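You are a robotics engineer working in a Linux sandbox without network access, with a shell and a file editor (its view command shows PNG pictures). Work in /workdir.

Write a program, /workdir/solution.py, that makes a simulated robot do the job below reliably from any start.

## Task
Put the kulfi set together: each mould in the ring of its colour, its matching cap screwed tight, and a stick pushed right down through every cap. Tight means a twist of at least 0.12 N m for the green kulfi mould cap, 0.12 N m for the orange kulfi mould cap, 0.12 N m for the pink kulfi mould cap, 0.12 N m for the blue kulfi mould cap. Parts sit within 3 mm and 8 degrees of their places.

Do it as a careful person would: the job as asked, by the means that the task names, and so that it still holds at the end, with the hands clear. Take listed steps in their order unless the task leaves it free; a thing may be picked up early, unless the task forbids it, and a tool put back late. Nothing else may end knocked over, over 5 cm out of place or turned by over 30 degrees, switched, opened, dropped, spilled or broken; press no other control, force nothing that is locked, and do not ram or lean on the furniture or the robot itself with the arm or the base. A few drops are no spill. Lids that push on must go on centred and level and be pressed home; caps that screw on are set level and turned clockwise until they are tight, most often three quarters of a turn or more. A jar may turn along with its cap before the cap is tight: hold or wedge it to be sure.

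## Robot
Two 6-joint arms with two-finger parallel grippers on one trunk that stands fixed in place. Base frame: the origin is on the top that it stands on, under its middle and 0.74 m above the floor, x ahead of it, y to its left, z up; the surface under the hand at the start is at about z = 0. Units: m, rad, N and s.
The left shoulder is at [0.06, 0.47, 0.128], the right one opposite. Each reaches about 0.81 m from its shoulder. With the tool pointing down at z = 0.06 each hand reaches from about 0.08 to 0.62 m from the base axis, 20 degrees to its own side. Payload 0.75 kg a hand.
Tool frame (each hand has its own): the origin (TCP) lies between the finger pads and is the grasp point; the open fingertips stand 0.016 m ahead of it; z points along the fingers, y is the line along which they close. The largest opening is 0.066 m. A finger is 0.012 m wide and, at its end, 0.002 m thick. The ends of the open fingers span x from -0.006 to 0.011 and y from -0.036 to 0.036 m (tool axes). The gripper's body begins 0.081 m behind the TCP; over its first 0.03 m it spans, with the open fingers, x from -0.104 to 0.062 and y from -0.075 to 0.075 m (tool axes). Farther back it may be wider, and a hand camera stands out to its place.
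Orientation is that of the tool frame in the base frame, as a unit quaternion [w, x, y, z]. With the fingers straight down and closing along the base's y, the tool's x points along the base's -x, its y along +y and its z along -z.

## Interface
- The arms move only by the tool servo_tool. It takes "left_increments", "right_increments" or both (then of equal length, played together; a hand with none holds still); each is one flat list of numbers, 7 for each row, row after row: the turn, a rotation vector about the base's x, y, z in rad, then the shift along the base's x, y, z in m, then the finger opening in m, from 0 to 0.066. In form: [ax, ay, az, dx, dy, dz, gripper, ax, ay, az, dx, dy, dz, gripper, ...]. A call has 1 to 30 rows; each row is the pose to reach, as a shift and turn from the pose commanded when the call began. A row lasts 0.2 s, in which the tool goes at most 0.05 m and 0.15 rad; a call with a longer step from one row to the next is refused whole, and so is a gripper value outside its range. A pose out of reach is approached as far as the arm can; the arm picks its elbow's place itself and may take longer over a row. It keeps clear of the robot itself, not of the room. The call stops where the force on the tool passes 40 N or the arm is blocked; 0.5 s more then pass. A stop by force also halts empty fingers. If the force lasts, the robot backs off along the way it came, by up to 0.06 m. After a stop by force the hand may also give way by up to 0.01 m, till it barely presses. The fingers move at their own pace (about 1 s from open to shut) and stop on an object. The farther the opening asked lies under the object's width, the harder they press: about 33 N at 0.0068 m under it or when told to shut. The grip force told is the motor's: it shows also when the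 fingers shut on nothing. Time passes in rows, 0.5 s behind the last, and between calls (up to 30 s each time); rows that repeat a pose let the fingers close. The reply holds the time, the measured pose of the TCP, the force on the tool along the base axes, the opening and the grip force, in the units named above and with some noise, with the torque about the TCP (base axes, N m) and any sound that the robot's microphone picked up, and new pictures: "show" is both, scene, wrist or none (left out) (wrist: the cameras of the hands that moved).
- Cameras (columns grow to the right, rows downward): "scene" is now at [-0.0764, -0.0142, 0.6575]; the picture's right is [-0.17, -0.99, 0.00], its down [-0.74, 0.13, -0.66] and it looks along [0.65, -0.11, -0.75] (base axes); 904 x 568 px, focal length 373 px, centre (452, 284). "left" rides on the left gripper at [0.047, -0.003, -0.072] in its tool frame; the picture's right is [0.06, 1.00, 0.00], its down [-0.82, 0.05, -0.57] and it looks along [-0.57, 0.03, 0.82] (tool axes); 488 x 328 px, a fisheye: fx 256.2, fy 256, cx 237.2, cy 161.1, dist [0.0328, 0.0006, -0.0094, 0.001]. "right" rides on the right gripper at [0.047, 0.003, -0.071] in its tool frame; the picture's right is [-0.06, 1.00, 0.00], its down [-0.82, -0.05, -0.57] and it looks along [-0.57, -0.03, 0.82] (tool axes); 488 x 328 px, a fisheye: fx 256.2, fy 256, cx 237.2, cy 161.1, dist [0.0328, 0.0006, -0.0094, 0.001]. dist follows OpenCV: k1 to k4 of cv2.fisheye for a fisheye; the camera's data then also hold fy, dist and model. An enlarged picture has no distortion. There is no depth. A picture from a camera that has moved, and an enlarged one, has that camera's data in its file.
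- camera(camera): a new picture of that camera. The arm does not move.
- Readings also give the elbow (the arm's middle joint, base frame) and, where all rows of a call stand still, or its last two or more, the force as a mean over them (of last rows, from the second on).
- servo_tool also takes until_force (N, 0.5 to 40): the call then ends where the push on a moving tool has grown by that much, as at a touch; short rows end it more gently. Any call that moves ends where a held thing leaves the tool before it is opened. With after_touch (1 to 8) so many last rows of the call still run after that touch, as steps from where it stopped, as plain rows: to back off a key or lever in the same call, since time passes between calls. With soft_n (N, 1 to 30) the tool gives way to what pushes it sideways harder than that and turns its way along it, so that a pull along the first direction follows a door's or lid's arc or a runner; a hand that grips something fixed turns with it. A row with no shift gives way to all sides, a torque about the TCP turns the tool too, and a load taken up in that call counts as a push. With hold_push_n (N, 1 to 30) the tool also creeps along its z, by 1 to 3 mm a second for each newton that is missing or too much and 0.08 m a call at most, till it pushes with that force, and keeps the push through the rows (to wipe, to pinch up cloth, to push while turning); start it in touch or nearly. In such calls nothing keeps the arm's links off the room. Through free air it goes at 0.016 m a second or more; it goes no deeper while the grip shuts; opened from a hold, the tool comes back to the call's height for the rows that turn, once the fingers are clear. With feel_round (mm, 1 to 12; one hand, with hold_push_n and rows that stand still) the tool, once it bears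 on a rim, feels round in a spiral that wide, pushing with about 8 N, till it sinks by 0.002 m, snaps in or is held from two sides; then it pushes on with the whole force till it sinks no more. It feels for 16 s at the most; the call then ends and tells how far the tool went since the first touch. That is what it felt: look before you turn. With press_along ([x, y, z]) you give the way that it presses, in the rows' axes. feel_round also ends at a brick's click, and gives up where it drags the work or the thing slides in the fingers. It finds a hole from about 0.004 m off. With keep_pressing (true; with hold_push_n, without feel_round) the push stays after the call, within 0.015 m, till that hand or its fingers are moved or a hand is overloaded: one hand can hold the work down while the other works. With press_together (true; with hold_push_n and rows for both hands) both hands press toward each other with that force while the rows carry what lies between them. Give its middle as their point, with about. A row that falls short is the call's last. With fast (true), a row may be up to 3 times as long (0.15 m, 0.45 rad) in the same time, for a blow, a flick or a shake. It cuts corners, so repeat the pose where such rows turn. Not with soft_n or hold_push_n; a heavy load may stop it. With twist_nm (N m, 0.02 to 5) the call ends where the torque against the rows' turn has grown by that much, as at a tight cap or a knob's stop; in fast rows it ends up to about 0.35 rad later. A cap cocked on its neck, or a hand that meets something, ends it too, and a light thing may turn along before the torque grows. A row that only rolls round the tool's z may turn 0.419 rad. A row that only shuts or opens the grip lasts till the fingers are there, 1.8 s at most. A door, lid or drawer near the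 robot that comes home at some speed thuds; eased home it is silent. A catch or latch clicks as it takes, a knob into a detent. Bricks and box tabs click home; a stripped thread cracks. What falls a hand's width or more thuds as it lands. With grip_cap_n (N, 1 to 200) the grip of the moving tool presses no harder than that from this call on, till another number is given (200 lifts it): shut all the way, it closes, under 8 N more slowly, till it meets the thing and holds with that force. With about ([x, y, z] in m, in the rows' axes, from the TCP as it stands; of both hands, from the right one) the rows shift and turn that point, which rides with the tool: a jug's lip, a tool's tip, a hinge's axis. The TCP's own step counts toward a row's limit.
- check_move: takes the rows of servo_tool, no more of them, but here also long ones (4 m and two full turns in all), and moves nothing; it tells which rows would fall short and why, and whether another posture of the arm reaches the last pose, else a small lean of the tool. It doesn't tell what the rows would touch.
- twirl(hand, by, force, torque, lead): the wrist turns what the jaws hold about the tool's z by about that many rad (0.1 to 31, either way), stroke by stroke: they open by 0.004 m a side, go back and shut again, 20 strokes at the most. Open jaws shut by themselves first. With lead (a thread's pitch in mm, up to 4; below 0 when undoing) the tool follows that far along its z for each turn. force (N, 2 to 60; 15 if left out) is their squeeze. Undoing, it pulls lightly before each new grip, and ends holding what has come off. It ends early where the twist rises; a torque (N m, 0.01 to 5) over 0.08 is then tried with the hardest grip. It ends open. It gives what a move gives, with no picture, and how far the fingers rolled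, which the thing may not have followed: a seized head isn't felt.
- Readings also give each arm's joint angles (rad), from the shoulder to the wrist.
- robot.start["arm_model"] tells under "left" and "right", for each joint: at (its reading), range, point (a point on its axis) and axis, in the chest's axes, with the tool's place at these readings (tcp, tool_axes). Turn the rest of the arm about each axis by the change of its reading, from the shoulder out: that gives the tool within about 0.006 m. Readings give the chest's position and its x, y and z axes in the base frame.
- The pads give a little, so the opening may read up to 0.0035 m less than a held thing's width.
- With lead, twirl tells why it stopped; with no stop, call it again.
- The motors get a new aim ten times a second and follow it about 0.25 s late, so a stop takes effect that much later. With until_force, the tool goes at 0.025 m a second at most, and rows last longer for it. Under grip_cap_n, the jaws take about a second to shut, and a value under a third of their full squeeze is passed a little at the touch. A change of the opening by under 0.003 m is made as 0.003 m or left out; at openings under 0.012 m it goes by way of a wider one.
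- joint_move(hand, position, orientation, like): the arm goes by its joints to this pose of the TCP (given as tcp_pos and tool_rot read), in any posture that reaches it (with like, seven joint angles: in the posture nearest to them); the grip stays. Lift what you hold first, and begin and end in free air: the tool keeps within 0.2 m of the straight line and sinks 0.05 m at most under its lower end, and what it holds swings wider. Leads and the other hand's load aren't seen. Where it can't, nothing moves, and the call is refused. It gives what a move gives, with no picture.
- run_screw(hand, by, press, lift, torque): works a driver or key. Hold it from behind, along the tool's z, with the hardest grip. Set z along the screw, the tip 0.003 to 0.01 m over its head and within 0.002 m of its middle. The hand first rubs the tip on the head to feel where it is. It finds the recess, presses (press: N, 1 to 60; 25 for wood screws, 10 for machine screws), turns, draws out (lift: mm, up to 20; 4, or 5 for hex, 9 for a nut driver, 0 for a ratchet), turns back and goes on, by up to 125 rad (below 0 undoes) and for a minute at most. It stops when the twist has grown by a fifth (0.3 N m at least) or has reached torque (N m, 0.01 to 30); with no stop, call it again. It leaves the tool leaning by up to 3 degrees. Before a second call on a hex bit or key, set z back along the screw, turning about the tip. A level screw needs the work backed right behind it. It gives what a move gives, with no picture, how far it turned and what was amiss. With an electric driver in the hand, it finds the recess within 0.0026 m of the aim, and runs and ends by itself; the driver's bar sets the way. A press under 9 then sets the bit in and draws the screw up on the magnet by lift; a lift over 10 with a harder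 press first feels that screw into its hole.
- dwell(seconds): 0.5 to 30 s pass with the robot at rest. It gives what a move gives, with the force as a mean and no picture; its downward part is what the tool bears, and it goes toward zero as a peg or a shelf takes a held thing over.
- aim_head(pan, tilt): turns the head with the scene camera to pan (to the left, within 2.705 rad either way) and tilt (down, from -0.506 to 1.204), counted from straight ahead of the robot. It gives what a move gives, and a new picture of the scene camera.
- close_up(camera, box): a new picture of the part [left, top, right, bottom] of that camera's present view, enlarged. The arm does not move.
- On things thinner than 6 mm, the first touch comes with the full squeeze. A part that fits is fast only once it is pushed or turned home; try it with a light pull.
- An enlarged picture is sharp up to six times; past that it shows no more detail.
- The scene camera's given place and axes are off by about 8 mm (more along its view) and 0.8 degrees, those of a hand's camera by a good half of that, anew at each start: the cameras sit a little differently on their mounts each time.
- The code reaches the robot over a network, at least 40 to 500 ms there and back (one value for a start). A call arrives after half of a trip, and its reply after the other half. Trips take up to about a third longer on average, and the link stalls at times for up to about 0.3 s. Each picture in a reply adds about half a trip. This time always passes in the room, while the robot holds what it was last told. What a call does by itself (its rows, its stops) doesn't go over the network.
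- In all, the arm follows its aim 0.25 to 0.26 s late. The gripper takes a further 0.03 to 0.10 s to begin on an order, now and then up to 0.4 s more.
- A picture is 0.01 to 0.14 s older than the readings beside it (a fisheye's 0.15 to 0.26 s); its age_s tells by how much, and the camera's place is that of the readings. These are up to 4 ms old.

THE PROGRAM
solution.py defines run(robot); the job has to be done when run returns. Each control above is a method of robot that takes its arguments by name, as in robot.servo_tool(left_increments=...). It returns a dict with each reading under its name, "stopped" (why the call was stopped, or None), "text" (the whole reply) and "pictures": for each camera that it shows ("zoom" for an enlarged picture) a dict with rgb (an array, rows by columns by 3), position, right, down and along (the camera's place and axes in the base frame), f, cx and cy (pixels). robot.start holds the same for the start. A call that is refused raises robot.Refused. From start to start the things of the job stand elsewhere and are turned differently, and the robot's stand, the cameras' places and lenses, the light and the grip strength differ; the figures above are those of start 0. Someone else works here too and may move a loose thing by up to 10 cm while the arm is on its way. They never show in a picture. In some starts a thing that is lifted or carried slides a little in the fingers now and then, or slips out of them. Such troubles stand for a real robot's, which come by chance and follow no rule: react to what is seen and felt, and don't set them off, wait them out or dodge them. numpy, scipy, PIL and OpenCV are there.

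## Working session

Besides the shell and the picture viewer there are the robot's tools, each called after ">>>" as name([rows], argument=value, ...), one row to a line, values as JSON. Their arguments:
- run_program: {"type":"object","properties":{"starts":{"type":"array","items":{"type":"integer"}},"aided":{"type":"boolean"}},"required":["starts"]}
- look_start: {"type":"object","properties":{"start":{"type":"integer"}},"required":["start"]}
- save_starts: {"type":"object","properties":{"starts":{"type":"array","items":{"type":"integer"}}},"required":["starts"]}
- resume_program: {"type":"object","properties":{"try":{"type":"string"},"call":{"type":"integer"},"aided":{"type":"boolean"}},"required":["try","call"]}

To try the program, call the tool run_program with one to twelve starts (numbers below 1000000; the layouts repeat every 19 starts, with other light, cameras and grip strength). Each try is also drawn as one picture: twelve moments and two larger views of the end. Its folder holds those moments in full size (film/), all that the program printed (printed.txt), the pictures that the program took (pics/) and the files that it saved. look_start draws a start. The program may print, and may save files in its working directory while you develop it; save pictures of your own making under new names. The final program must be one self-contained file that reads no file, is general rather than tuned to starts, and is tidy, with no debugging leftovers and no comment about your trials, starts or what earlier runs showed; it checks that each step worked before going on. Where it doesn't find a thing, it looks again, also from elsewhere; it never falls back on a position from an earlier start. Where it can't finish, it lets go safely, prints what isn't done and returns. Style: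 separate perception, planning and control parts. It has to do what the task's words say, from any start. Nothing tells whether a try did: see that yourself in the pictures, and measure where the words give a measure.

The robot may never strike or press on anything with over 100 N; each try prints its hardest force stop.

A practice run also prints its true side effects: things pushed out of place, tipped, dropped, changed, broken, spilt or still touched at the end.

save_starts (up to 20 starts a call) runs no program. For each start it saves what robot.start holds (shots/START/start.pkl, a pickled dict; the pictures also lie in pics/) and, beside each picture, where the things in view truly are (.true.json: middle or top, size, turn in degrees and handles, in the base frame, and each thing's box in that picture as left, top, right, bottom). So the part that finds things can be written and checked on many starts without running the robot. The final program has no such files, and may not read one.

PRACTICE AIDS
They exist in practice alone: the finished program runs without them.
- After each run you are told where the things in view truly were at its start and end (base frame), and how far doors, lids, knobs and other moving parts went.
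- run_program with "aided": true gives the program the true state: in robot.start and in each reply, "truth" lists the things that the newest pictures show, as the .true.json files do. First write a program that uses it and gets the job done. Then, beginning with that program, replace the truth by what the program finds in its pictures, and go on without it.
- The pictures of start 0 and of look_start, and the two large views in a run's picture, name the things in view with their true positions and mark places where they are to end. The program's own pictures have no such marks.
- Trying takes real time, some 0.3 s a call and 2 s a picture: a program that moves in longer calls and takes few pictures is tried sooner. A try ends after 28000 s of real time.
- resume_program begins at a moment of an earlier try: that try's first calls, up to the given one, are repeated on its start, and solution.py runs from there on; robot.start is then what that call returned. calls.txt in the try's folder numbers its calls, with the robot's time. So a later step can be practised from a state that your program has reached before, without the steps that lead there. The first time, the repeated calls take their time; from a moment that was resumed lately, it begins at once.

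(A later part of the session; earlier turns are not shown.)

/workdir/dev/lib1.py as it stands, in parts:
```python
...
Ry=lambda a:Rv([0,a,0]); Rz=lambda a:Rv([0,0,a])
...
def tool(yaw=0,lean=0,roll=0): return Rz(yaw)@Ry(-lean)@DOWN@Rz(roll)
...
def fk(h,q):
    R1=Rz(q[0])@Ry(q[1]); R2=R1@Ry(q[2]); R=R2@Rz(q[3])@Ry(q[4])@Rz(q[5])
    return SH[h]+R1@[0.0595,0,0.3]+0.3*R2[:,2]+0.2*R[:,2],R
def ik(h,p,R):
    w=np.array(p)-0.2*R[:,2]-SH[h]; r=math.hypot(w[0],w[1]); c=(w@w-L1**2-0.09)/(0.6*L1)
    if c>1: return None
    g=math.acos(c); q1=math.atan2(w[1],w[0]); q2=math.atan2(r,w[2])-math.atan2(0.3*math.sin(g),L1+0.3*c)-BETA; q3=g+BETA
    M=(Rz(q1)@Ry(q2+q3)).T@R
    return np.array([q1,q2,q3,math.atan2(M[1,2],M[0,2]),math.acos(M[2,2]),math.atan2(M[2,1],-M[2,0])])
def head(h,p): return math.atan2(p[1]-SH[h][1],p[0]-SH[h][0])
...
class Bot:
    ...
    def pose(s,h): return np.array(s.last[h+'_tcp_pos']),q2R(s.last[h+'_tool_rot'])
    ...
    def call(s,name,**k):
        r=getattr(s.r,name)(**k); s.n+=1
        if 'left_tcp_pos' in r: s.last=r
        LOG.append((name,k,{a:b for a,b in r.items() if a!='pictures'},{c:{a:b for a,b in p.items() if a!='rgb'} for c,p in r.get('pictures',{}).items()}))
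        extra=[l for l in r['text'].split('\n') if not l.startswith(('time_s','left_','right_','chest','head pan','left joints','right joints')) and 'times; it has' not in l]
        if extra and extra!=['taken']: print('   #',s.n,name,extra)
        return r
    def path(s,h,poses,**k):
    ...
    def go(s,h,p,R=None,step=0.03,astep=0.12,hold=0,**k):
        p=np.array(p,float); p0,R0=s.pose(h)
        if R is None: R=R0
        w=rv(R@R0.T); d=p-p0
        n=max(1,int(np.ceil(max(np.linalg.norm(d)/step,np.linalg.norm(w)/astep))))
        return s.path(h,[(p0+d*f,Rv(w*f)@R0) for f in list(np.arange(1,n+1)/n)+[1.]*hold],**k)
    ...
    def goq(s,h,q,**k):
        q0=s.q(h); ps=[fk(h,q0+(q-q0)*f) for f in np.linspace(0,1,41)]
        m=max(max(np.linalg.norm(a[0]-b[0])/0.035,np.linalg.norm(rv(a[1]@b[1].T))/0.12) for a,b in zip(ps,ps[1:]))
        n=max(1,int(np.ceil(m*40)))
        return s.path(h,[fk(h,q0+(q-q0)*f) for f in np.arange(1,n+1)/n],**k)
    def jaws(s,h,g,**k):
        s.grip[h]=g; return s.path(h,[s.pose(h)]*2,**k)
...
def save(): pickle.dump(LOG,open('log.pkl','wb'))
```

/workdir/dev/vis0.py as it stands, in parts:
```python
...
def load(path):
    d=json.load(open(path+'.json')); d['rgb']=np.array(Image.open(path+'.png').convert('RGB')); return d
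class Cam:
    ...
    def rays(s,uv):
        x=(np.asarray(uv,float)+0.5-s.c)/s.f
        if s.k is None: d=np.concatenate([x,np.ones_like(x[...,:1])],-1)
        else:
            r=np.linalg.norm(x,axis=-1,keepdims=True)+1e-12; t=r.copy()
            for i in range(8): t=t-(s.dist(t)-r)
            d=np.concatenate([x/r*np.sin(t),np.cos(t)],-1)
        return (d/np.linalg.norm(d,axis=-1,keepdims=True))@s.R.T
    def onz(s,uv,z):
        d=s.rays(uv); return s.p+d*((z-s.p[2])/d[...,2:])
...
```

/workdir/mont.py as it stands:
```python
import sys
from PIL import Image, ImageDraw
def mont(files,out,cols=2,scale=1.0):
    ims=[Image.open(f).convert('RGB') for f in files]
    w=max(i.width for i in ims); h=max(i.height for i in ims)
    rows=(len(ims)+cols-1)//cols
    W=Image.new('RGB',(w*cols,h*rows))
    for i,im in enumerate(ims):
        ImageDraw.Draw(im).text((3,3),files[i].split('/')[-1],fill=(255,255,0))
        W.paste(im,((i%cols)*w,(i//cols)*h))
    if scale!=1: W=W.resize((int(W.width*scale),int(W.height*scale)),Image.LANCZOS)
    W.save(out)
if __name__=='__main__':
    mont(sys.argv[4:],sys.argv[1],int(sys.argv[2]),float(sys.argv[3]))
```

View /workdir/start0/pics/000_scene.png

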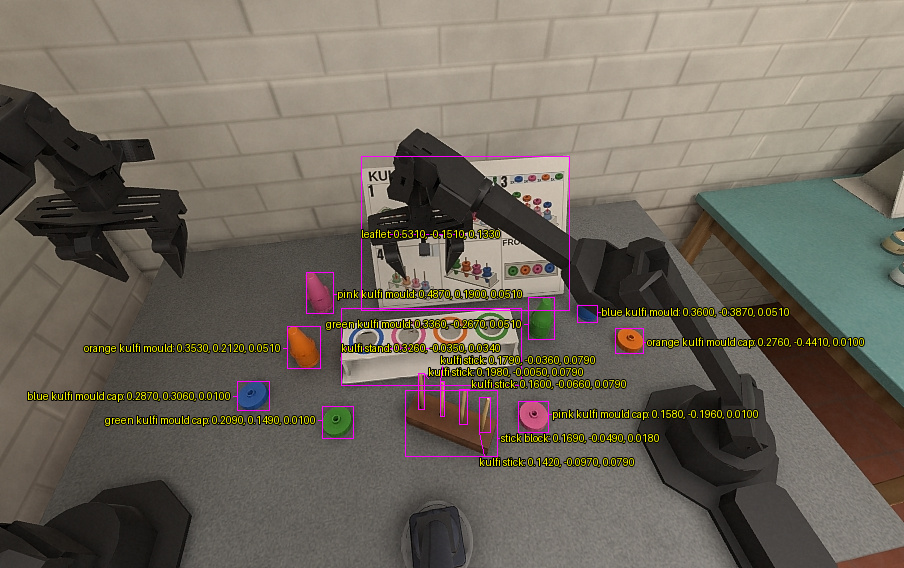

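```bash
cd /workdir; ls runs/009_start5 runs/009_start5/pics | head -80; ls shots/0 shots/0/pics; cat shots/0/pics/*scene*.true.json | head -100; python -c "
import pickle
d=pickle.load(open('shots/0/start.pkl','rb'))
print(d.keys()); print(d['arm_model']); print(d['text'])
for c,p in d['pictures'].items(): print(c,{k:v for k,v in p.items() if k!='rgb'})
"
```

```text
runs/009_start5:
calls.txt
film
film.png
log.pkl
pics
printed.txt
solution.py

runs/009_start5/pics:
032_left.json
032_left.png
043_left.json
043_left.png
047_scene.json
047_scene.png
057_left.json
057_left.png
063_left.json
063_left.png
065_left.json
065_left.png
069_left.json
069_left.png
090_left.json
090_left.png
096_left.json
096_left.png
100_left.json
100_left.png
shots/0:
pics
start.pkl

shots/0/pics:
000_left.json
000_left.png
000_left.true.json
000_right.json
000_right.png
000_right.true.json
000_scene.json
000_scene.png
000_scene.true.json
{"time_s": 0.0, "things": [{"name": "kulfi stand", "centre": [0.326, -0.035, 0.034], "size": [0.35, 0.11, 0.068], "yaw": 87.0, "tilt": 0, "foot_top_z": [0.0, 0.068], "box": [341, 308, 521, 385]}, {"name": "green kulfi mould", "centre": [0.336, -0.267, 0.051], "size": [0.047, 0.045, 0.102], "yaw": -89.0, "tilt": 180, "foot_top_z": [0.0, 0.102], "box": [528, 297, 554, 339]}, {"name": "kulfi stick", "centre": [0.198, -0.005, 0.079], "size": [0.006, 0.006, 0.145], "yaw": -121.0, "tilt": 2, "foot_top_z": [0.006, 0.151], "box": [418, 373, 424, 409]}, {"name": "orange kulfi mould", "centre": [0.353, 0.212, 0.051], "size": [0.047, 0.045, 0.102], "yaw": -120.0, "tilt": 180, "foot_top_z": [0.0, 0.102], "box": [287, 326, 320, 368]}, {"name": "kulfi stick", "centre": [0.179, -0.036, 0.079], "size": [0.006, 0.006, 0.145], "yaw": -121.0, "tilt": 2, "foot_top_z": [0.006, 0.151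], "box": [440, 381, 444, 416]}, {"name": "pink kulfi mould", "centre": [0.487, 0.19, 0.051], "size": [0.047, 0.045, 0.102], "yaw": -51.0, "tilt": 180, "foot_top_z": [0.0, 0.102], "box": [306, 272, 333, 313]}, {"name": "kulfi stick", "centre": [0.16, -0.066, 0.079], "size": [0.006, 0.006, 0.145], "yaw": -121.0, "tilt": 2, "foot_top_z": [0.006, 0.151], "box": [459, 389, 467, 424]}, {"name": "blue kulfi mould", "centre": [0.36, -0.387, 0.051], "size": [0.047, 0.045, 0.102], "yaw": -52.0, "tilt": 180, "foot_top_z": [0.0, 0.102], "box": [577, 305, 597, 322]}, {"name": "kulfi stick", "centre": [0.142, -0.097, 0.079], "size": [0.006, 0.006, 0.145], "yaw": -121.0, "tilt": 2, "foot_top_z": [0.006, 0.151], "box": [479, 397, 490, 432]}, {"name": "green kulfi mould cap", "centre": [0.209, 0.149, 0.01], "size": [0.052, 0.052, 0.02], "yaw": 156.0, "tilt": 0, "foot_top_z": [0.0, 0.02], "box": [322, 406, 353, 438]}, {"name": "orange kulfi mould cap", "centre": [0.276, -0.441, 0.01], "size": [0.052, 0.052, 0.02], "yaw": 9.0, "tilt": 0, "foot_top_z": [0.0, 0.02], "box": [615, 328, 643, 353]}, {"name": "pink kulfi mould cap", "centre": [0.158, -0.196, 0.01], "size": [0.052, 0.052, 0.02], "yaw": 125.0, "tilt": 0, "foot_top_z": [0.0, 0.02], "box": [518, 401, 548, 432]}, {"name": "blue kulfi mould cap", "centre": [0.287, 0.306, 0.01], "size": [0.052, 0.052, 0.02], "yaw": 172.0, "tilt": 0, "foot_top_z": [0.0, 0.02], "box": [237, 381, 269, 410]}, {"name": "leaflet", "centre": [0.531, -0.151, 0.133], "size": [0.42, 0.193, 0.265], "yaw": -94.0, "tilt": 0, "foot_top_z": [0.0, 0.265], "box": [361, 156, 569, 310]}, {"name": "stick block", "centre": [0.169, -0.049, 0.018], "size": [0.15, 0.05, 0.036], "yaw": -121.0, "tilt": 0, "foot_top_z": [0.0, 0.036], "box": [405, 390, 497, 456]}]}dict_keys(['stopped',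 'text', 'time_s', 'left_tcp_pos', 'left_tool_rot', 'left_force', 'left_wrist_torque', 'left_finger_gap', 'left_finger_force', 'left_joint angles', 'left_elbow', 'right_tcp_pos', 'right_tool_rot', 'right_force', 'right_wrist_torque', 'right_finger_gap', 'right_finger_force', 'right_joint angles', 'right_elbow', 'chest position', 'chest axes', 'head pan, tilt', 'pictures', 'arm_model'])
{'left': {'at': [0.52028, -0.14102, 0.0, 1.4289, 0.00017, 1.86942, 0.51854], 'range': [[-3.05433, 3.05433], [-1.81514, 1.22173], [0.0, 0.0], [0.03491, 3.10669], [-3.05433, 3.05433], [-1.8326, 2.19911], [-3.05433, 3.05433]], 'point': [[0.06, 0.47, -0.048], [0.06, 0.47, 0.0], [0.06, 0.47, 0.0], [0.0746, 0.4616, 0.3054], [0.2412, 0.3662, 0.3612], [0.3245, 0.3185, 0.3892], [0.3231, 0.3193, 0.2844]], 'axis': [[0.0, 0.0, -1.0], [0.4971, 0.8677, 0.0], [0.0, 0.0, 0.0], [0.4971, 0.8677, 0.0], [-0.8332, 0.4773, -0.2791], [0.4971, 0.8677, -0.0001], [0.0137, -0.0077, 0.9999]], 'slides': [False, False, False, False, False, False, False], 'tcp': [0.3219, 0.32, 0.1894], 'tool_axes': [[-0.9999, 0.0008, 0.0129], [0.0009, 1.0, 0.0077], [-0.0129, 0.0077, -0.9999]]}, 'right': {'at': [0.98088, 0.76882, 0.0, 0.37612, 0.00052, 2.01935, 0.97075], 'range': [[-3.05433, 3.05433], [-1.81514, 1.22173], [0.0, 0.0], [0.03491, 3.10669], [-3.05433, 3.05433], [-1.8326, 2.19911], [-3.05433, 3.05433]], 'point': [[0.06, -0.47, -0.048], [0.06, -0.47, 0.0], [0.06, -0.47, 0.0], [0.1999, -0.2611, 0.1742], [0.3012, -0.1098, 0.2569], [0.3519, -0.0341, 0.2982], [0.3505, -0.036, 0.1934]], 'axis': [[0.0, 0.0, 1.0], [-0.8309, 0.5564, 0.0], [0.0, 0.0, 0.0], [-0.8309, 0.5564, 0.0], [0.5067, 0.7568, 0.413], [-0.8311, 0.5562, 0.0004], [-0.013, -0.0187, -0.9997]], 'slides': [False, False, False, False, False, False, False], 'tcp': [0.3493,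 -0.0378, 0.0985], 'tool_axes': [[-0.9999, -0.0094, 0.0124], [-0.0096, 0.9998, -0.0186], [-0.0123, -0.0187, -0.9998]]}}
time_s: 0.0
left_tcp_pos: [0.322, 0.32, 0.3173]
left_tool_rot: [-0.006, 0.0, 1.0, 0.003]
left_force: [-0.7, 0.0, -0.7]
left_wrist_torque: [0.02, -0.01, -0.01]
left_finger_gap: 0.0659
left_finger_force: 0.1
left_joint angles: [0.52, -0.141, 0.0, 1.429, 0.0, 1.869, 0.518]
left_elbow: [0.0751, 0.462, 0.433]
right_tcp_pos: [0.3493, -0.0378, 0.2265]
right_tool_rot: [-0.006, -0.004, 1.0, -0.01]
right_force: [-0.5, 0.0, -0.8]
right_wrist_torque: [-0.01, 0.0, 0.0]
right_finger_gap: 0.0659
right_finger_force: 0.1
right_joint angles: [0.981, 0.77, 0.0, 0.377, 0.0, 2.019, 0.97]
right_elbow: [0.1999, -0.2609, 0.3021]
chest position: [-0.0, 0.0001, 0.1281]
chest axes: [[1.0, 0.0, 0.0], [0.0, 1.0, 0.0], [0.0, 0.0, 1.0]]
head pan, tilt: [-0.169, 0.855]
scene {'position': array([-0.0764, -0.0142,  0.6575]), 'right': array([-0.1678, -0.9858,  0.    ]), 'down': array([-0.7442,  0.1266, -0.6559]), 'along': array([ 0.6466, -0.11  , -0.7549]), 'f': 373.4, 'cx': 452.0, 'cy': 284.0, 'age_s': 0.089}
right {'position': array([ 0.3034, -0.0346,  0.2979]), 'right': array([ 0.0495,  0.9986, -0.0186]), 'down': array([ 0.824 , -0.0303,  0.5658]), 'along': array([ 0.5645, -0.0433, -0.8243]), 'f': 256.2, 'cx': 237.2, 'cy': 161.1, 'fy': 256.0, 'dist': array([ 0.0328,  0.0006, -0.0094,  0.001 ]), 'model': 'fisheye', 'age_s': 0.198}
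left {'position': array([0.275 , 0.3158, 0.3895]), 'right': array([-0.0596,  0.9982,  0.0087]), 'down': array([0.8239, 0.0443, 0.5651]), 'along': array([ 0.5637,  0.0409, -0.825 ]), 'f': 256.2, 'cx': 237.2, 'cy': 161.1, 'fy': 256.0, 'dist': array([ 0.0328,  0.0006, -0.0094,  0.001 ]), 'model': 'fisheye', 'age_s': 0.201}
```

```bash
cd /workdir; python mont.py v/a.png 4 0.5 $(for s in 1 2 3 4 6 7 8 9 10 11 12 13 14 15 16 17; do echo shots/$s/pics/000_scene.png; done); python - <<'E'
import json,glob,numpy as np
for s in range(19):
    T={}
    st=[]
    for c in ('scene','left','right'):
        for t in json.load(open(f'shots/{s}/pics/000_{c}.true.json'))['things']:
            T[t['name']]=t
    S=T['kulfi stand']; u=np.array([np.cos(np.radians(S['yaw'])),np.sin(np.radians(S['yaw']))])
    r=[np.array(S['centre'][:2])+u*0.08*(i-1.5) for i in range(4)]
    dl=[np.hypot(p[0]-0.06,p[1]-0.47) for p in r]; dr=[np.hypot(p[0]-0.06,p[1]+0.47) for p in r]
    L=T['leaflet'];B=T.get('stick block')
    print(s,S['centre'][:2],S['yaw'],'L',np.round(dl,3),'R',np.round(dr,3),'max',round(max(np.minimum(dl,dr)),3),'leaf',L['centre'][:2],L['yaw'],L['size'],'blk',B and (B['centre'][:2],B['yaw']))
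E
```

```text
0 [0.326, -0.035] 87.0 L [0.677 0.605 0.537 0.472] R [0.408 0.475 0.545 0.618] max 0.537 leaf [0.531, -0.151] -94.0 [0.42, 0.193, 0.265] blk ([0.169, -0.049], -121.0)
1 [0.311, 0.002] 73.0 L [0.621 0.56  0.504 0.455] R [0.417 0.495 0.574 0.653] max 0.504 leaf [0.542, 0.007] -93.0 [0.42, 0.193, 0.265] blk ([0.144, -0.079], -101.0)Traceback (most recent call last):
  File "<stdin>", line 11, in <module>
KeyError: 'leaflet'
```

View /workdir/v/a.png

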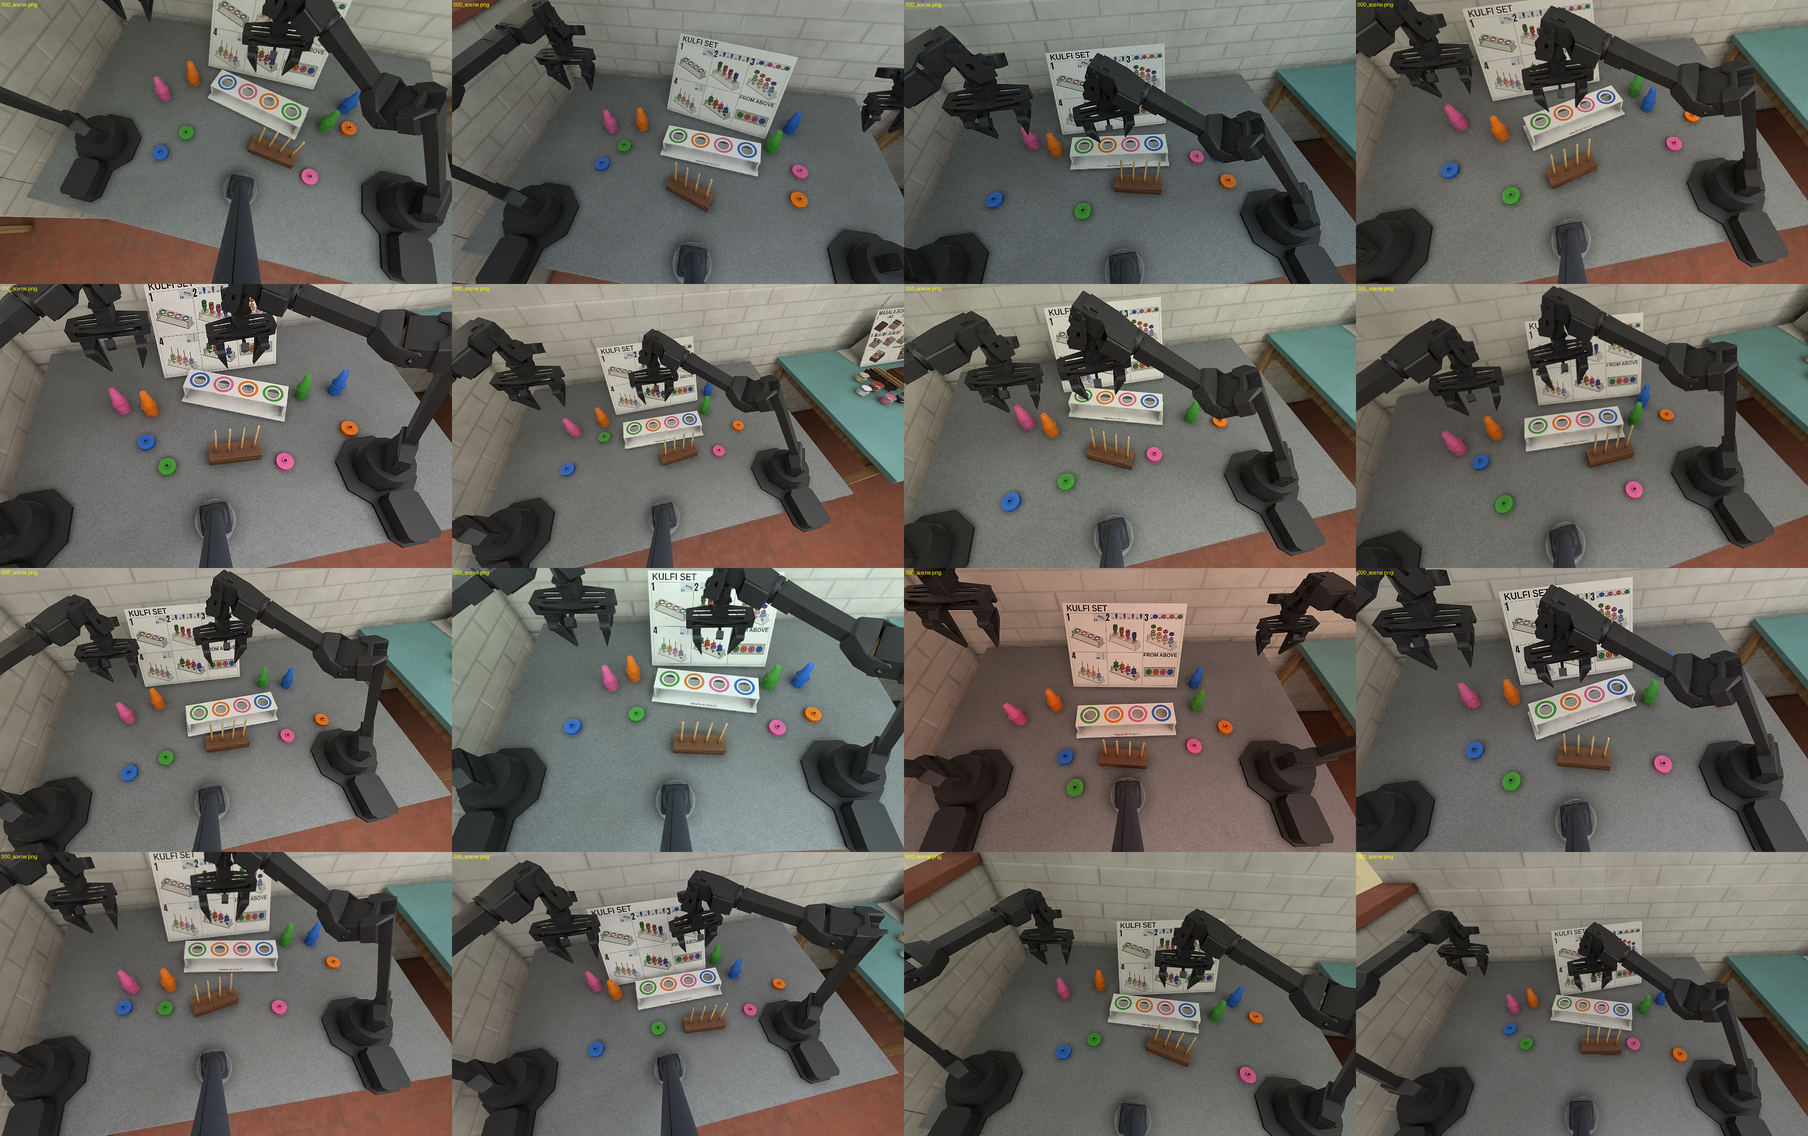

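```bash
cd /workdir; python - <<'E'
import json,glob,numpy as np,pickle
np.set_printoptions(linewidth=200)
for s in range(19):
    T={}
    for c in ('scene','left','right'):
        for t in json.load(open(f'shots/{s}/pics/000_{c}.true.json'))['things']:
            T[t['name']]=t
    S=T['kulfi stand']; u=np.array([np.cos(np.radians(S['yaw'])),np.sin(np.radians(S['yaw']))])
    r=[np.array(S['centre'][:2])+u*0.08*(i-1.5) for i in range(4)]
    dl=[np.hypot(p[0]-0.06,p[1]-0.47) for p in r]; dr=[np.hypot(p[0]-0.06,p[1]+0.47) for p in r]
    L=T.get('leaflet');B=T.get('stick block')
    d=pickle.load(open(f'shots/{s}/start.pkl','rb'))
    print(s,S['centre'][:2],S['yaw'],'L',np.round(dl,2),'R',np.round(dr,2),'max',round(max(np.minimum(dl,dr)),3),'leaf',L and (L['centre'][:2],L['yaw']),'blk',B and (B['centre'][:2],B['yaw']),d['left_tcp_pos'],d['right_tcp_pos'],d['pictures']['scene']['position'])
E
python - <<'E'
import json,numpy as np
for s in range(19):
    T={}
    for c in ('scene','left','right'):
        for t in json.load(open(f'/workdir/shots/{s}/pics/000_{c}.true.json'))['things']:
            T[t['name']]=t
    print(s,{n.replace(' kulfi mould','')[:1]+('c' if 'cap' in n else 'm'):tuple(round(x,2) for x in t['centre'][:2]) for n,t in sorted(T.items()) if 'mould' in n})
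E
```

```text
0 [0.326, -0.035] 87.0 L [0.68 0.61 0.54 0.47] R [0.41 0.48 0.55 0.62] max 0.537 leaf ([0.531, -0.151], -94.0) blk ([0.169, -0.049], -121.0) [0.322, 0.32, 0.3173] [0.3493, -0.0378, 0.2265] [-0.0764 -0.0142  0.6575]
1 [0.311, 0.002] 73.0 L [0.62 0.56 0.5  0.45] R [0.42 0.5  0.57 0.65] max 0.504 leaf ([0.542, 0.007], -93.0) blk ([0.144, -0.079], -101.0) [0.3248, 0.3465, 0.2978] [0.287, -0.0027, 0.2266] [-0.1006  0.0142  0.6334]
2 [0.371, -0.021] -96.0 L [0.49 0.55 0.61 0.68] R [0.65 0.58 0.51 0.44] max 0.55 leaf None blk None [0.3784, 0.397, 0.2596] [0.395, -0.4695, 0.2023] [-0.0798  0.0126  0.6527]
3 [0.371, -0.03] -96.0 L [0.5  0.56 0.62 0.69] R [0.65 0.57 0.5  0.44] max 0.558 leaf ([0.598, -0.026], -90.0) blk ([0.238, -0.075], -102.0) [0.2764, 0.2223, 0.2963] [0.2867, -0.0074, 0.2254] [-0.0792 -0.0106  0.6532]
4 [0.392, -0.071] -74.0 L [0.52 0.6  0.67 0.75] R [0.59 0.54 0.5  0.46] max 0.543 leaf ([0.648, 0.018], -85.0) blk ([0.196, -0.031], -74.0) [0.3498, 0.229, 0.2512] [0.2862, -0.026, 0.2253] [-0.0872 -0.0118  0.6443]
5 [0.296, 0.008] -98.0 L [0.43 0.49 0.55 0.62] R [0.65 0.57 0.5  0.42] max 0.495 leaf None blk None [0.2795, 0.4087, 0.3006] [0.3946, -0.4697, 0.202] [-0.1005 -0.0057  0.6324]
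6 [0.38, -0.125] 66.0 L [0.76 0.7  0.65 0.61] R [0.36 0.43 0.51 0.59] max 0.585 leaf ([0.614, -0.1], -90.0) blk ([0.177, -0.083], -93.0) [0.3256, 0.1378, 0.2664] [0.3299, -0.122, 0.2276] [-0.0878 -0.0131  0.6439]
7 [0.349, -0.055] -91.0 L [0.5  0.56 0.63 0.71] R [0.61 0.54 0.47 0.41] max 0.539 leaf ([0.599, -0.051], -88.0) blk ([0.219, -0.097], -84.0) [0.3253, 0.264, 0.2925] [0.3505, -0.0394, 0.2225] [-0.0823 -0.0178  0.6509]
8 [0.429, -0.084] -108.0 L [0.6  0.64 0.69 0.75] R [0.64 0.57 0.5  0.43] max 0.599 leaf ([0.657, -0.099], -90.0) blk ([0.234, -0.03], -117.0) [0.3115, 0.1674, 0.2288] [0.2855, -0.0324, 0.2623] [-0.0846 -0.0165  0.648 ]
9 [0.344, -0.114] -97.0 L [0.55 0.62 0.68 0.75] R [0.56 0.49 0.42 0.36] max 0.553 leaf ([0.573, -0.233], -98.0) blk ([0.215, -0.2], -91.0) [0.3306, 0.1241, 0.2273] [0.3395, -0.0931, 0.2525] [-0.0845 -0.0228  0.6499]
10 [0.295, -0.119] -89.0 L [0.52 0.6  0.67 0.75] R [0.53 0.46 0.39 0.33] max 0.524 leaf ([0.6, 0.004], -92.0) blk ([0.186, -0.082], -92.0) [0.3654, 0.2022, 0.2274] [0.3382, -0.0987, 0.261] [-0.0849 -0.0146  0.6472]
11 [0.346, -0.108] -99.0 L [0.55 0.61 0.68 0.75] R [0.57 0.5  0.43 0.36] max 0.551 leaf ([0.567, -0.138], -92.0) blk ([0.157, -0.073], -94.0) [0.3031, 0.1833, 0.2962] [0.3349, -0.1065, 0.2267] [-0.0874 -0.002   0.6432]
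12 [0.25, 0.0] -90.0 L [0.4  0.47 0.54 0.62] R [0.62 0.54 0.47 0.4 ] max 0.47 leaf None blk None [0.2789, 0.313, 0.3585] [0.3947, -0.4693, 0.202] [-0.0862 -0.0023  0.6444]
13 [0.339, -0.061] -76.0 L [0.48 0.56 0.64 0.72] R [0.58 0.52 0.47 0.42] max 0.523 leaf ([0.58, -0.057], -86.0) blk ([0.162, -0.042], -103.0) [0.2841, 0.2114, 0.3192] [0.2872, -0.0124, 0.2254] [-0.0848 -0.0105  0.6466]
14 [0.386, -0.109] -98.0 L [0.57 0.63 0.7  0.76] R [0.59 0.52 0.45 0.39] max 0.574 leaf ([0.61, -0.085], -90.0) blk ([0.21, -0.027], -78.0) [0.3838, 0.2547, 0.2288] [0.3437, -0.0757, 0.2564] [-0.0913 -0.0108  0.6403]
15 [0.297, -0.092] -90.0 L [0.5  0.57 0.65 0.72] R [0.55 0.48 0.41 0.35] max 0.502 leaf ([0.479, -0.025], -88.0) blk ([0.129, -0.154], -95.0) [0.3056, 0.1779, 0.2705] [0.3174, -0.1509, 0.227] [-0.0894 -0.0154  0.6429]
16 [0.362, -0.053] -93.0 L [0.51 0.57 0.64 0.71] R [0.62 0.55 0.48 0.42] max 0.549 leaf ([0.579, -0.101], -81.0) blk ([0.217, -0.106], -108.0) [0.405, 0.2935, 0.228] [0.3369, -0.1, 0.2268] [-0.0775  0.007   0.6549]
17 [0.377, -0.054] -100.0 L [0.53 0.58 0.64 0.71] R [0.63 0.56 0.49 0.42] max 0.559 leaf ([0.625, -0.102], -80.0) blk ([0.223, -0.08], -92.0) [0.433, 0.3838, 0.2275] [0.3485, -0.0483, 0.2257] [-0.0749 -0.0032  0.6581]
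18 [0.276, -0.062] -93.0 L [0.47 0.54 0.61 0.68] R [0.57 0.5  0.43 0.36] max 0.498 leaf ([0.553, -0.016], -91.0) blk ([0.142, -0.044], -107.0) [0.3187, 0.2719, 0.2893] [0.344, -0.072, 0.2255] [-8.990e-02 -4.000e-04  6.409e-01]
0 {'bm': (0.36, -0.39), 'bc': (0.29, 0.31), 'gm': (0.34, -0.27), 'gc': (0.21, 0.15), 'om': (0.35, 0.21), 'oc': (0.28, -0.44), 'pm': (0.49, 0.19), 'pc': (0.16, -0.2)}
1 {'bm': (0.37, -0.31), 'bc': (0.06, 0.28), 'gm': (0.28, -0.24), 'gc': (0.15, 0.22), 'om': (0.37, 0.26), 'oc': (0.29, -0.32), 'pm': (0.28, 0.34), 'pc': (0.09, -0.21)}
2 {'bm': (0.53, -0.32), 'bc': (0.26, 0.35), 'gm': (0.43, -0.24), 'gc': (0.35, 0.3), 'om': (0.46, 0.26), 'oc': (0.23, -0.31), 'pm': (0.43, 0.38), 'pc': (0.34, -0.33)}
3 {'bm': (0.31, -0.38), 'bc': (0.26, 0.39), 'gm': (0.52, -0.3), 'gc': (0.18, 0.11), 'om': (0.42, 0.2), 'oc': (0.21, -0.37), 'pm': (0.47, 0.29), 'pc': (0.32, -0.3)}
4 {'bm': (0.41, -0.34), 'bc': (0.27, 0.34), 'gm': (0.48, -0.32), 'gc': (0.15, 0.15), 'om': (0.37, 0.18), 'oc': (0.34, -0.49), 'pm': (0.44, 0.33), 'pc': (0.24, -0.38)}
5 {'bm': (0.4, -0.33), 'bc': (0.24, 0.27), 'gm': (0.34, -0.23), 'gc': (0.1, 0.22), 'om': (0.35, 0.27), 'oc': (0.28, -0.39), 'pm': (0.3, 0.36), 'pc': (0.17, -0.26)}
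6 {'bm': (0.35, -0.47), 'bc': (0.26, 0.17), 'gm': (0.35, -0.35), 'gc': (0.17, 0.12), 'om': (0.38, 0.16), 'oc': (0.2, -0.45), 'pm': (0.41, 0.25), 'pc': (0.13, -0.22)}
7 {'bm': (0.54, -0.33), 'bc': (0.25, 0.34), 'gm': (0.43, -0.28), 'gc': (0.37, 0.21), 'om': (0.46, 0.21), 'oc': (0.3, -0.4), 'pm': (0.43, 0.33), 'pc': (0.2, -0.27)}
8 {'bm': (0.39, -0.43), 'bc': (0.15, 0.28), 'gm': (0.33, -0.34), 'gc': (0.18, 0.12), 'om': (0.38, 0.16), 'oc': (0.29, -0.44), 'pm': (0.43, 0.24), 'pc': (0.21, -0.17)}
9 {'bm': (0.4, -0.41), 'bc': (0.31, 0.21), 'gm': (0.33, -0.34), 'gc': (0.15, 0.15), 'om': (0.41, 0.16), 'oc': (0.31, -0.47), 'pm': (0.39, 0.28), 'pc': (0.08, -0.23)}
10 {'bm': (0.41, -0.39), 'bc': (0.14, 0.25), 'gm': (0.43, -0.29), 'gc': (0.17, 0.14), 'om': (0.4, 0.16), 'oc': (0.21, -0.46), 'pm': (0.36, 0.27), 'pc': (0.17, -0.3)}
11 {'bm': (0.38, -0.44), 'bc': (0.23, 0.32), 'gm': (0.38, -0.34), 'gc': (0.27, 0.12), 'om': (0.43, 0.14), 'oc': (0.25, -0.45), 'pm': (0.39, 0.21), 'pc': (0.21, -0.32)}
12 {'bm': (0.42, -0.28), 'bc': (0.13, 0.2), 'gm': (0.31, -0.27), 'gc': (0.03, 0.16), 'om': (0.33, 0.26), 'oc': (0.22, -0.35), 'pm': (0.28, 0.39), 'pc': (0.15, -0.23)}
13 {'bm': (0.46, -0.38), 'bc': (0.23, 0.28), 'gm': (0.35, -0.29), 'gc': (0.12, 0.17), 'om': (0.41, 0.17), 'oc': (0.31, -0.53), 'pm': (0.41, 0.3), 'pc': (0.12, -0.26)}
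14 {'bm': (0.43, -0.44), 'bc': (0.24, 0.28), 'gm': (0.44, -0.34), 'gc': (0.21, 0.14), 'om': (0.3, 0.12), 'oc': (0.31, -0.49), 'pm': (0.31, 0.26), 'pc': (0.16, -0.24)}
15 {'bm': (0.33, -0.35), 'bc': (0.12, 0.24), 'gm': (0.42, -0.29), 'gc': (0.15, 0.02), 'om': (0.33, 0.16), 'oc': (0.24, -0.52), 'pm': (0.39, 0.24), 'pc': (0.15, -0.35)}
16 {'bm': (0.46, -0.38), 'bc': (0.18, 0.26), 'gm': (0.38, -0.3), 'gc': (0.23, 0.16), 'om': (0.49, 0.18), 'oc': (0.39, -0.46), 'pm': (0.43, 0.33), 'pc': (0.16, -0.36)}
17 {'bm': (0.44, -0.38), 'bc': (0.31, 0.29), 'gm': (0.4, -0.29), 'gc': (0.24, 0.21), 'om': (0.45, 0.21), 'oc': (0.18, -0.37), 'pm': (0.42, 0.29), 'pc': (0.23, -0.21)}
18 {'bm': (0.44, -0.39), 'bc': (0.17, 0.26), 'gm': (0.32, -0.3), 'gc': (0.1, 0.1), 'om': (0.34, 0.17), 'oc': (0.24, -0.3), 'pm': (0.36, 0.3), 'pc': (0.14, -0.19)}
```

```bash
cd /workdir; cat > dev/b1.py <<'E'
import sys; sys.path.insert(0,'dev')
from vis0 import *
rows={}
for s in range(19):
  for cam in ('scene','left','right'):
    c=Cam(load(f'shots/{s}/pics/000_{cam}')); H,W=c.rgb.shape[:2]
    uv=np.stack(np.meshgrid(np.arange(0,W,4),np.arange(0,H,4)),-1).reshape(-1,2)
    d=c.rays(uv); X=c.onz(uv,0); ok=(d[:,2]<0)&(X[:,0]>0.05)&(X[:,0]<0.6)&(abs(X[:,1])<0.55)
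    px=c.rgb[uv[ok,1],uv[ok,0]].astype(float)
    g=px.mean(1); px=px[g>np.percentile(g,80)*0.6]
    ch=np.median(px/px.mean(1,keepdims=True),0); lv=np.median(px.mean(1))
    if cam=='scene': print(s,end=' ')
    print(cam[0],ch.round(2),int(lv),end='   ' if cam!='right' else '\n')
    im=(c.rgb/(ch*lv)).astype(np.float32); hsv=cv2.cvtColor(im,cv2.COLOR_RGB2HSV)
    for t in json.load(open(f'shots/{s}/pics/000_{cam}.true.json'))['things']:
        if t['name'] in('leaflet','kulfi stand'): continue
        p=np.array(t['centre']); 
        if t['name']=='kulfi stick': continue
        l,tp,r,b=t['box']; h=hsv[max(tp,0):b,max(l,0):r].reshape(-1,3); h=h[(h[:,1]>0.3)&(h[:,2]>0.3)]
        if len(h)>100: rows.setdefault(t['name'],[]).append(np.r_[np.median(h,0),np.percentile(h[:,1],20)])
for k,v in rows.items():
    v=np.array(v); print(k,len(v),np.percentile(v,[0,10,50,90,100],axis=0).T.round(2).tolist())
E
python dev/b1.py; python mont.py v/a.png 4 0.9 $(for s in 0 1 4 6 8 11 12 15; do echo shots/$s/pics/000_right.png; done) $(for s in 0 1 4 6 8 11 12 15; do echo shots/$s/pics/000_left.png; done)
```

```text
0 s [1.05 1.   0.94] 90   l [1.05 1.   0.94] 93   Traceback (most recent call last):
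  File "/workdir/dev/b1.py", line 19, in <module>
    l,tp,r,b=t['box']; h=hsv[max(tp,0):b,max(l,0):r].reshape(-1,3); h=h[(h[:,1]>0.3)&(h[:,2]>0.3)]
             ~^^^^^^^
KeyError: 'box'
```

View /workdir/v/a.png

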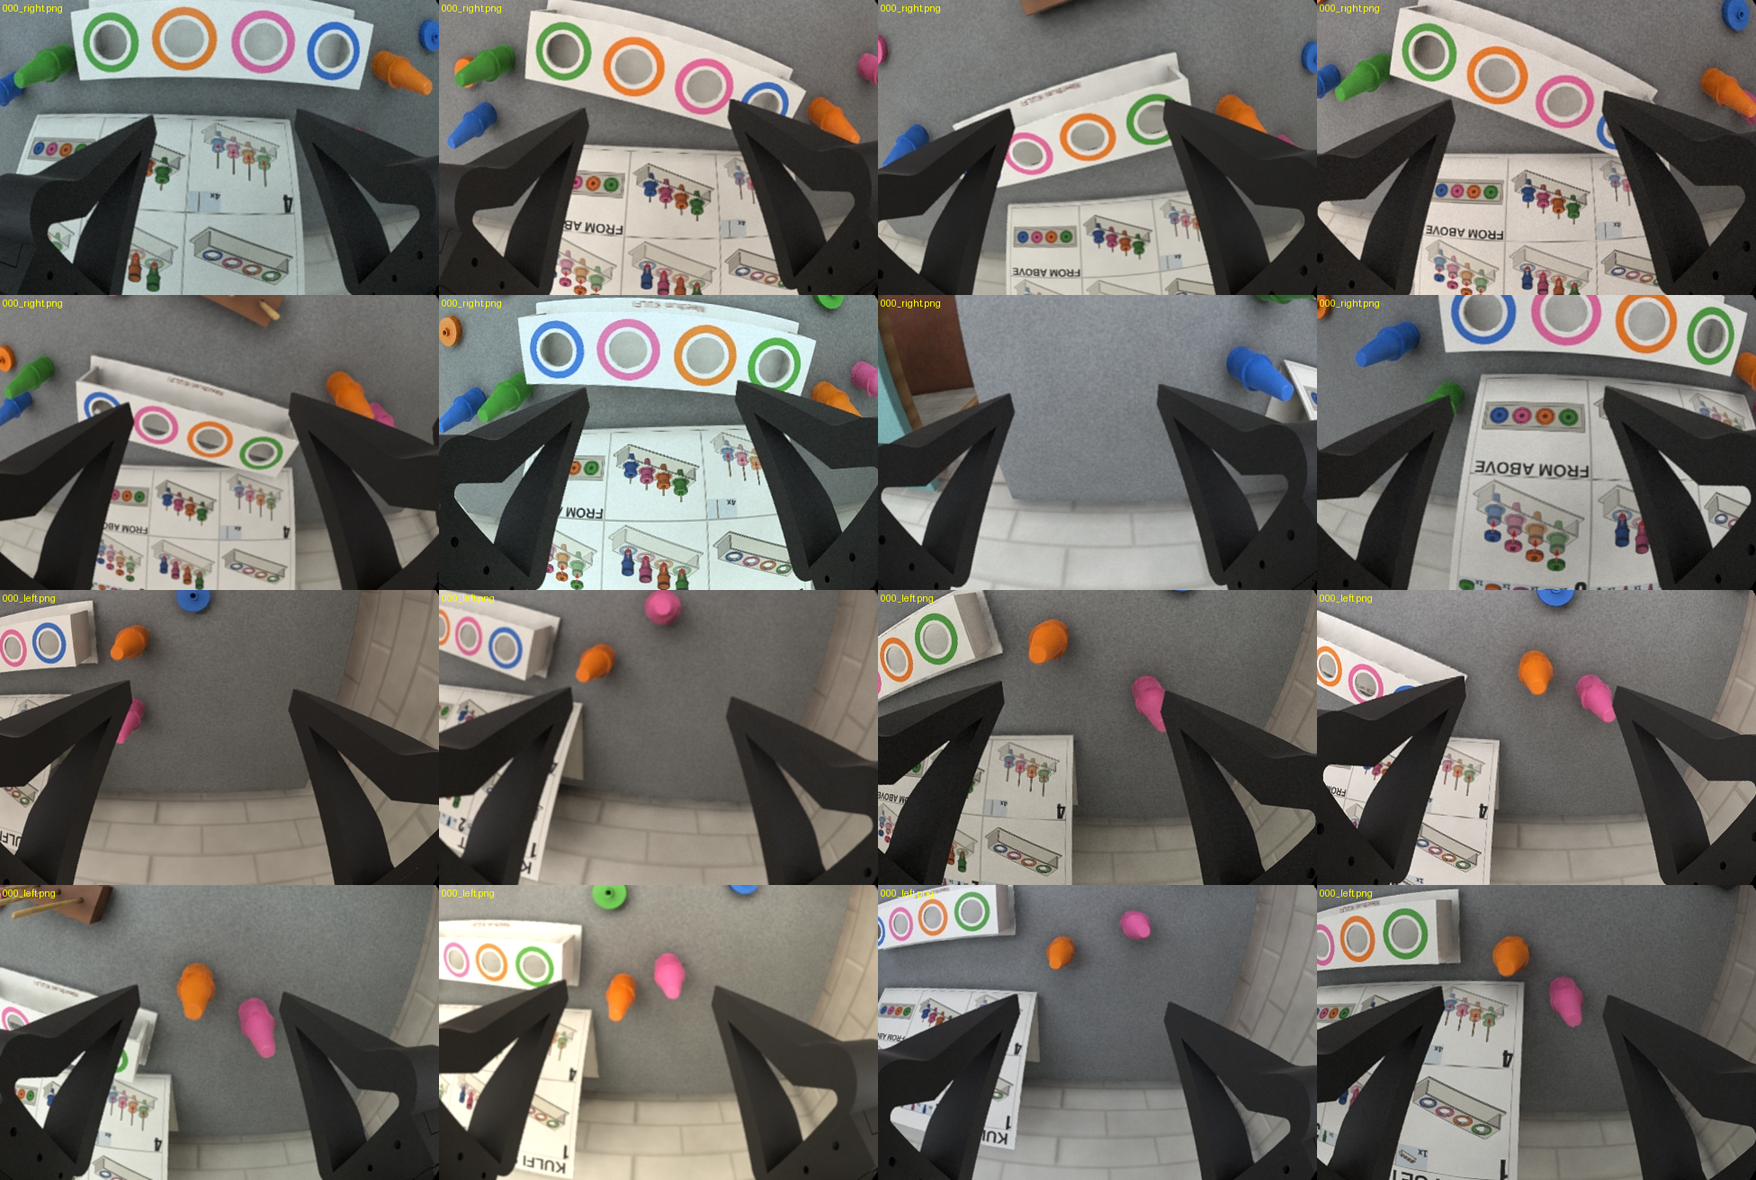

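```bash
cd /workdir; sed -i "s/if t\['name'\]=='kulfi stick': continue/if t['name']=='kulfi stick' or 'box' not in t: continue/" dev/b1.py; python dev/b1.py
```

```text
0 s [1.05 1.   0.94] 90   l [1.05 1.   0.94] 93   r [0.95 1.03 1.02] 182
1 s [0.99 1.03 0.98] 96   l [1.05 1.   0.95] 101   r [1.04 1.   0.96] 155
2 s [0.97 1.02 1.02] 95   l [1.03 1.02 0.96] 131   r [1.01 1.01 0.97] 125
3 s [0.95 1.03 1.02] 89   l [0.99 1.01 1.  ] 85   r [1.01 1.01 0.99] 136
4 s [1.02 1.01 0.96] 103   l [1.03 1.01 0.96] 100   r [1.   1.01 0.99] 119
5 s [0.98 1.01 1.01] 90   l [0.97 1.01 1.01] 107   r [0.96 1.02 1.02] 115
6 s [1.01 1.   0.99] 108   l [1.02 1.   0.98] 123   r [1.04 1.   0.96] 151
7 s [1.01 1.01 0.98] 107   l [1.03 1.01 0.96] 111   r [1.02 1.01 0.97] 180
8 s [1.01 1.02 0.96] 109   l [1.   1.02 0.98] 115   r [1.02 1.01 0.98] 113
9 s [1.03 1.01 0.95] 96   l [1.01 1.02 0.97] 82   r [1.01 1.02 0.97] 181
10 s [1.01 1.01 0.97] 105   l [1.03 1.01 0.96] 119   r [1.01 1.01 0.98] 108
11 s [0.94 1.04 1.02] 119   l [1.06 1.02 0.92] 142   r [0.94 1.03 1.03] 205
12 s [1.16 0.96 0.88] 90   l [0.98 1.   1.03] 107   r [0.96 1.   1.03] 131
13 s [1.02 1.01 0.98] 99   l [1.02 1.01 0.97] 112   r [1.   1.01 0.99] 170
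14 s [1.01 1.01 0.98] 102   l [1.   1.02 0.98] 124   r [1.02 1.01 0.97] 150
15 s [1.   1.01 0.98] 99   l [1.   1.01 0.99] 103   r [1.01 1.01 0.98] 174
16 s [1.01 1.02 0.97] 90   l [1.04 1.01 0.95] 101   r [1.04 1.01 0.96] 158
17 s [1.01 1.01 0.98] 92   l [1.   1.01 0.98] 96   r [1.02 1.   0.97] 174
18 s [1.07 0.99 0.94] 95   l [1.   1.01 0.98] 97   r [1.   1.02 0.99] 121
green kulfi mould 50 [[24.58, 25.99, 110.59, 330.96, 333.75], [0.49, 0.55, 0.58, 0.62, 0.84], [0.5, 0.69, 1.04, 1.75, 2.02], [0.4, 0.44, 0.53, 0.55, 0.75]]
orange kulfi mould 51 [[19.55, 23.86, 24.67, 25.22, 25.8], [0.55, 0.82, 0.84, 0.86, 0.87], [0.78, 1.02, 1.6, 1.73, 1.84], [0.42, 0.64, 0.69, 0.74, 0.77]]
pink kulfi mould 51 [[24.64, 333.02, 334.18, 335.73, 337.65], [0.46, 0.54, 0.56, 0.57, 0.8], [0.79, 1.01, 1.53, 1.71, 1.9], [0.37, 0.48, 0.51, 0.53, 0.67]]
blue kulfi mould 45 [[24.13, 25.66, 217.77, 218.69, 221.76], [0.48, 0.64, 0.71, 0.76, 0.83], [0.7, 0.85, 1.27, 1.67, 2.0], [0.38, 0.5, 0.59, 0.67, 0.73]]
green kulfi mould cap 51 [[20.05, 24.6, 110.07, 112.0, 333.24], [0.44, 0.5, 0.61, 0.84, 0.87], [0.72, 0.94, 1.33, 1.76, 2.07], [0.35, 0.44, 0.55, 0.71, 0.75]]
orange kulfi mould cap 38 [[21.92, 23.79, 24.96, 217.82, 332.87], [0.48, 0.55, 0.82, 0.84, 0.87], [0.86, 0.92, 1.84, 2.02, 2.13], [0.37, 0.47, 0.67, 0.73, 0.76]]
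pink kulfi mould cap 39 [[25.45, 111.62, 332.24, 333.99, 335.14], [0.43, 0.51, 0.55, 0.63, 0.72], [0.7, 0.87, 1.86, 2.07, 2.13], [0.37, 0.45, 0.49, 0.54, 0.67]]
blue kulfi mould cap 47 [[25.9, 217.76, 218.27, 334.07, 338.49], [0.52, 0.54, 0.7, 0.73, 0.74], [0.79, 1.07, 1.57, 1.75, 1.86], [0.41, 0.5, 0.64, 0.68, 0.69]]
stick block 37 [[20.68, 21.52, 22.22, 218.99, 219.89], [0.42, 0.44, 0.51, 0.53, 0.54], [0.9, 0.92, 1.0, 1.31, 1.55], [0.34, 0.39, 0.45, 0.47, 0.48]]
```

```bash
cd /workdir; cat > dev/e7.py <<'E'
def run(robot):
    b=Bot(robot); rng=np.random.default_rng(1)
    S=[t for t in robot.start['truth'] if t['name']=='kulfi stand'][0]; c=np.array([*S['centre'][:2],0.068])
    def home(h):
        s=1 if h=='left' else -1; p=np.array([0.3,0.42*s,0.3]); return ik(h,p,tool(head(h,p),0.2))
    for h in ('left','right'):
        p,R=b.pose(h); b.go(h,p+[-0.03,0,0.3-p[2]],R@Ry(-0.2)); b.goq(h,home(h))
    b.call('aim_head',pan=-0.1,tilt=0.9)
    cam=b.call('camera',camera='scene')['pictures']['scene']
    X=(c-cam['position'])@np.array([cam['right'],cam['down'],cam['along']]).T; u=X[:2]/X[2]*cam['f']+[452,284]
    b.call('close_up',camera='scene',box=[int(u[0]-130),int(u[1]-82),int(u[0]+130),int(u[1]+82)])
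    for h in ('left','right'):
        b.call('close_up',camera=h,box=[120,10,360,250])
        b.jaws(h,0.0); b.call('close_up',camera=h,box=[177,50,297,170]); b.jaws(h,0.066)
        qs=[]
        while len(qs)<14:
            lean=rng.uniform(0,1.3) if len(qs)%2 else rng.uniform(0,0.5)
            R=tool(head(h,c)+rng.uniform(-0.4,0.4),lean,rng.uniform(-3,3)); p=c-R[:,2]*rng.uniform(0.13,0.26)+R[:,0]*0.02
            q=ik(h,p,R)
            if q is None or p[2]<0.2 or (p+R@[-0.12,0,-0.1])[2]<0.2 or abs(q[5])>2.9 or q[2]<0.4 or q[4]>2.1 or q[4]<0.2 or p[0]<0.14: continue
            qs.append(q)
        qs.sort(key=lambda q:q[5])
        qs=qs+[qs[9],qs[6],qs[2]]
        for q in qs:
            q0=b.q(h); mid=(q0+q)/2
            if fk(h,mid)[0][2]<0.22: mid[1]-=0.15; b.goq(h,mid)
            b.goq(h,q,); b.go(h,*fk(h,q),hold=1); b.call('camera',camera=h)
        q=b.q(h); q[1]-=0.25; b.goq(h,q); b.goq(h,home(h))
    save()
E
cat dev/lib1.py dev/e7.py > solution.py
```

```text
(no output)
```

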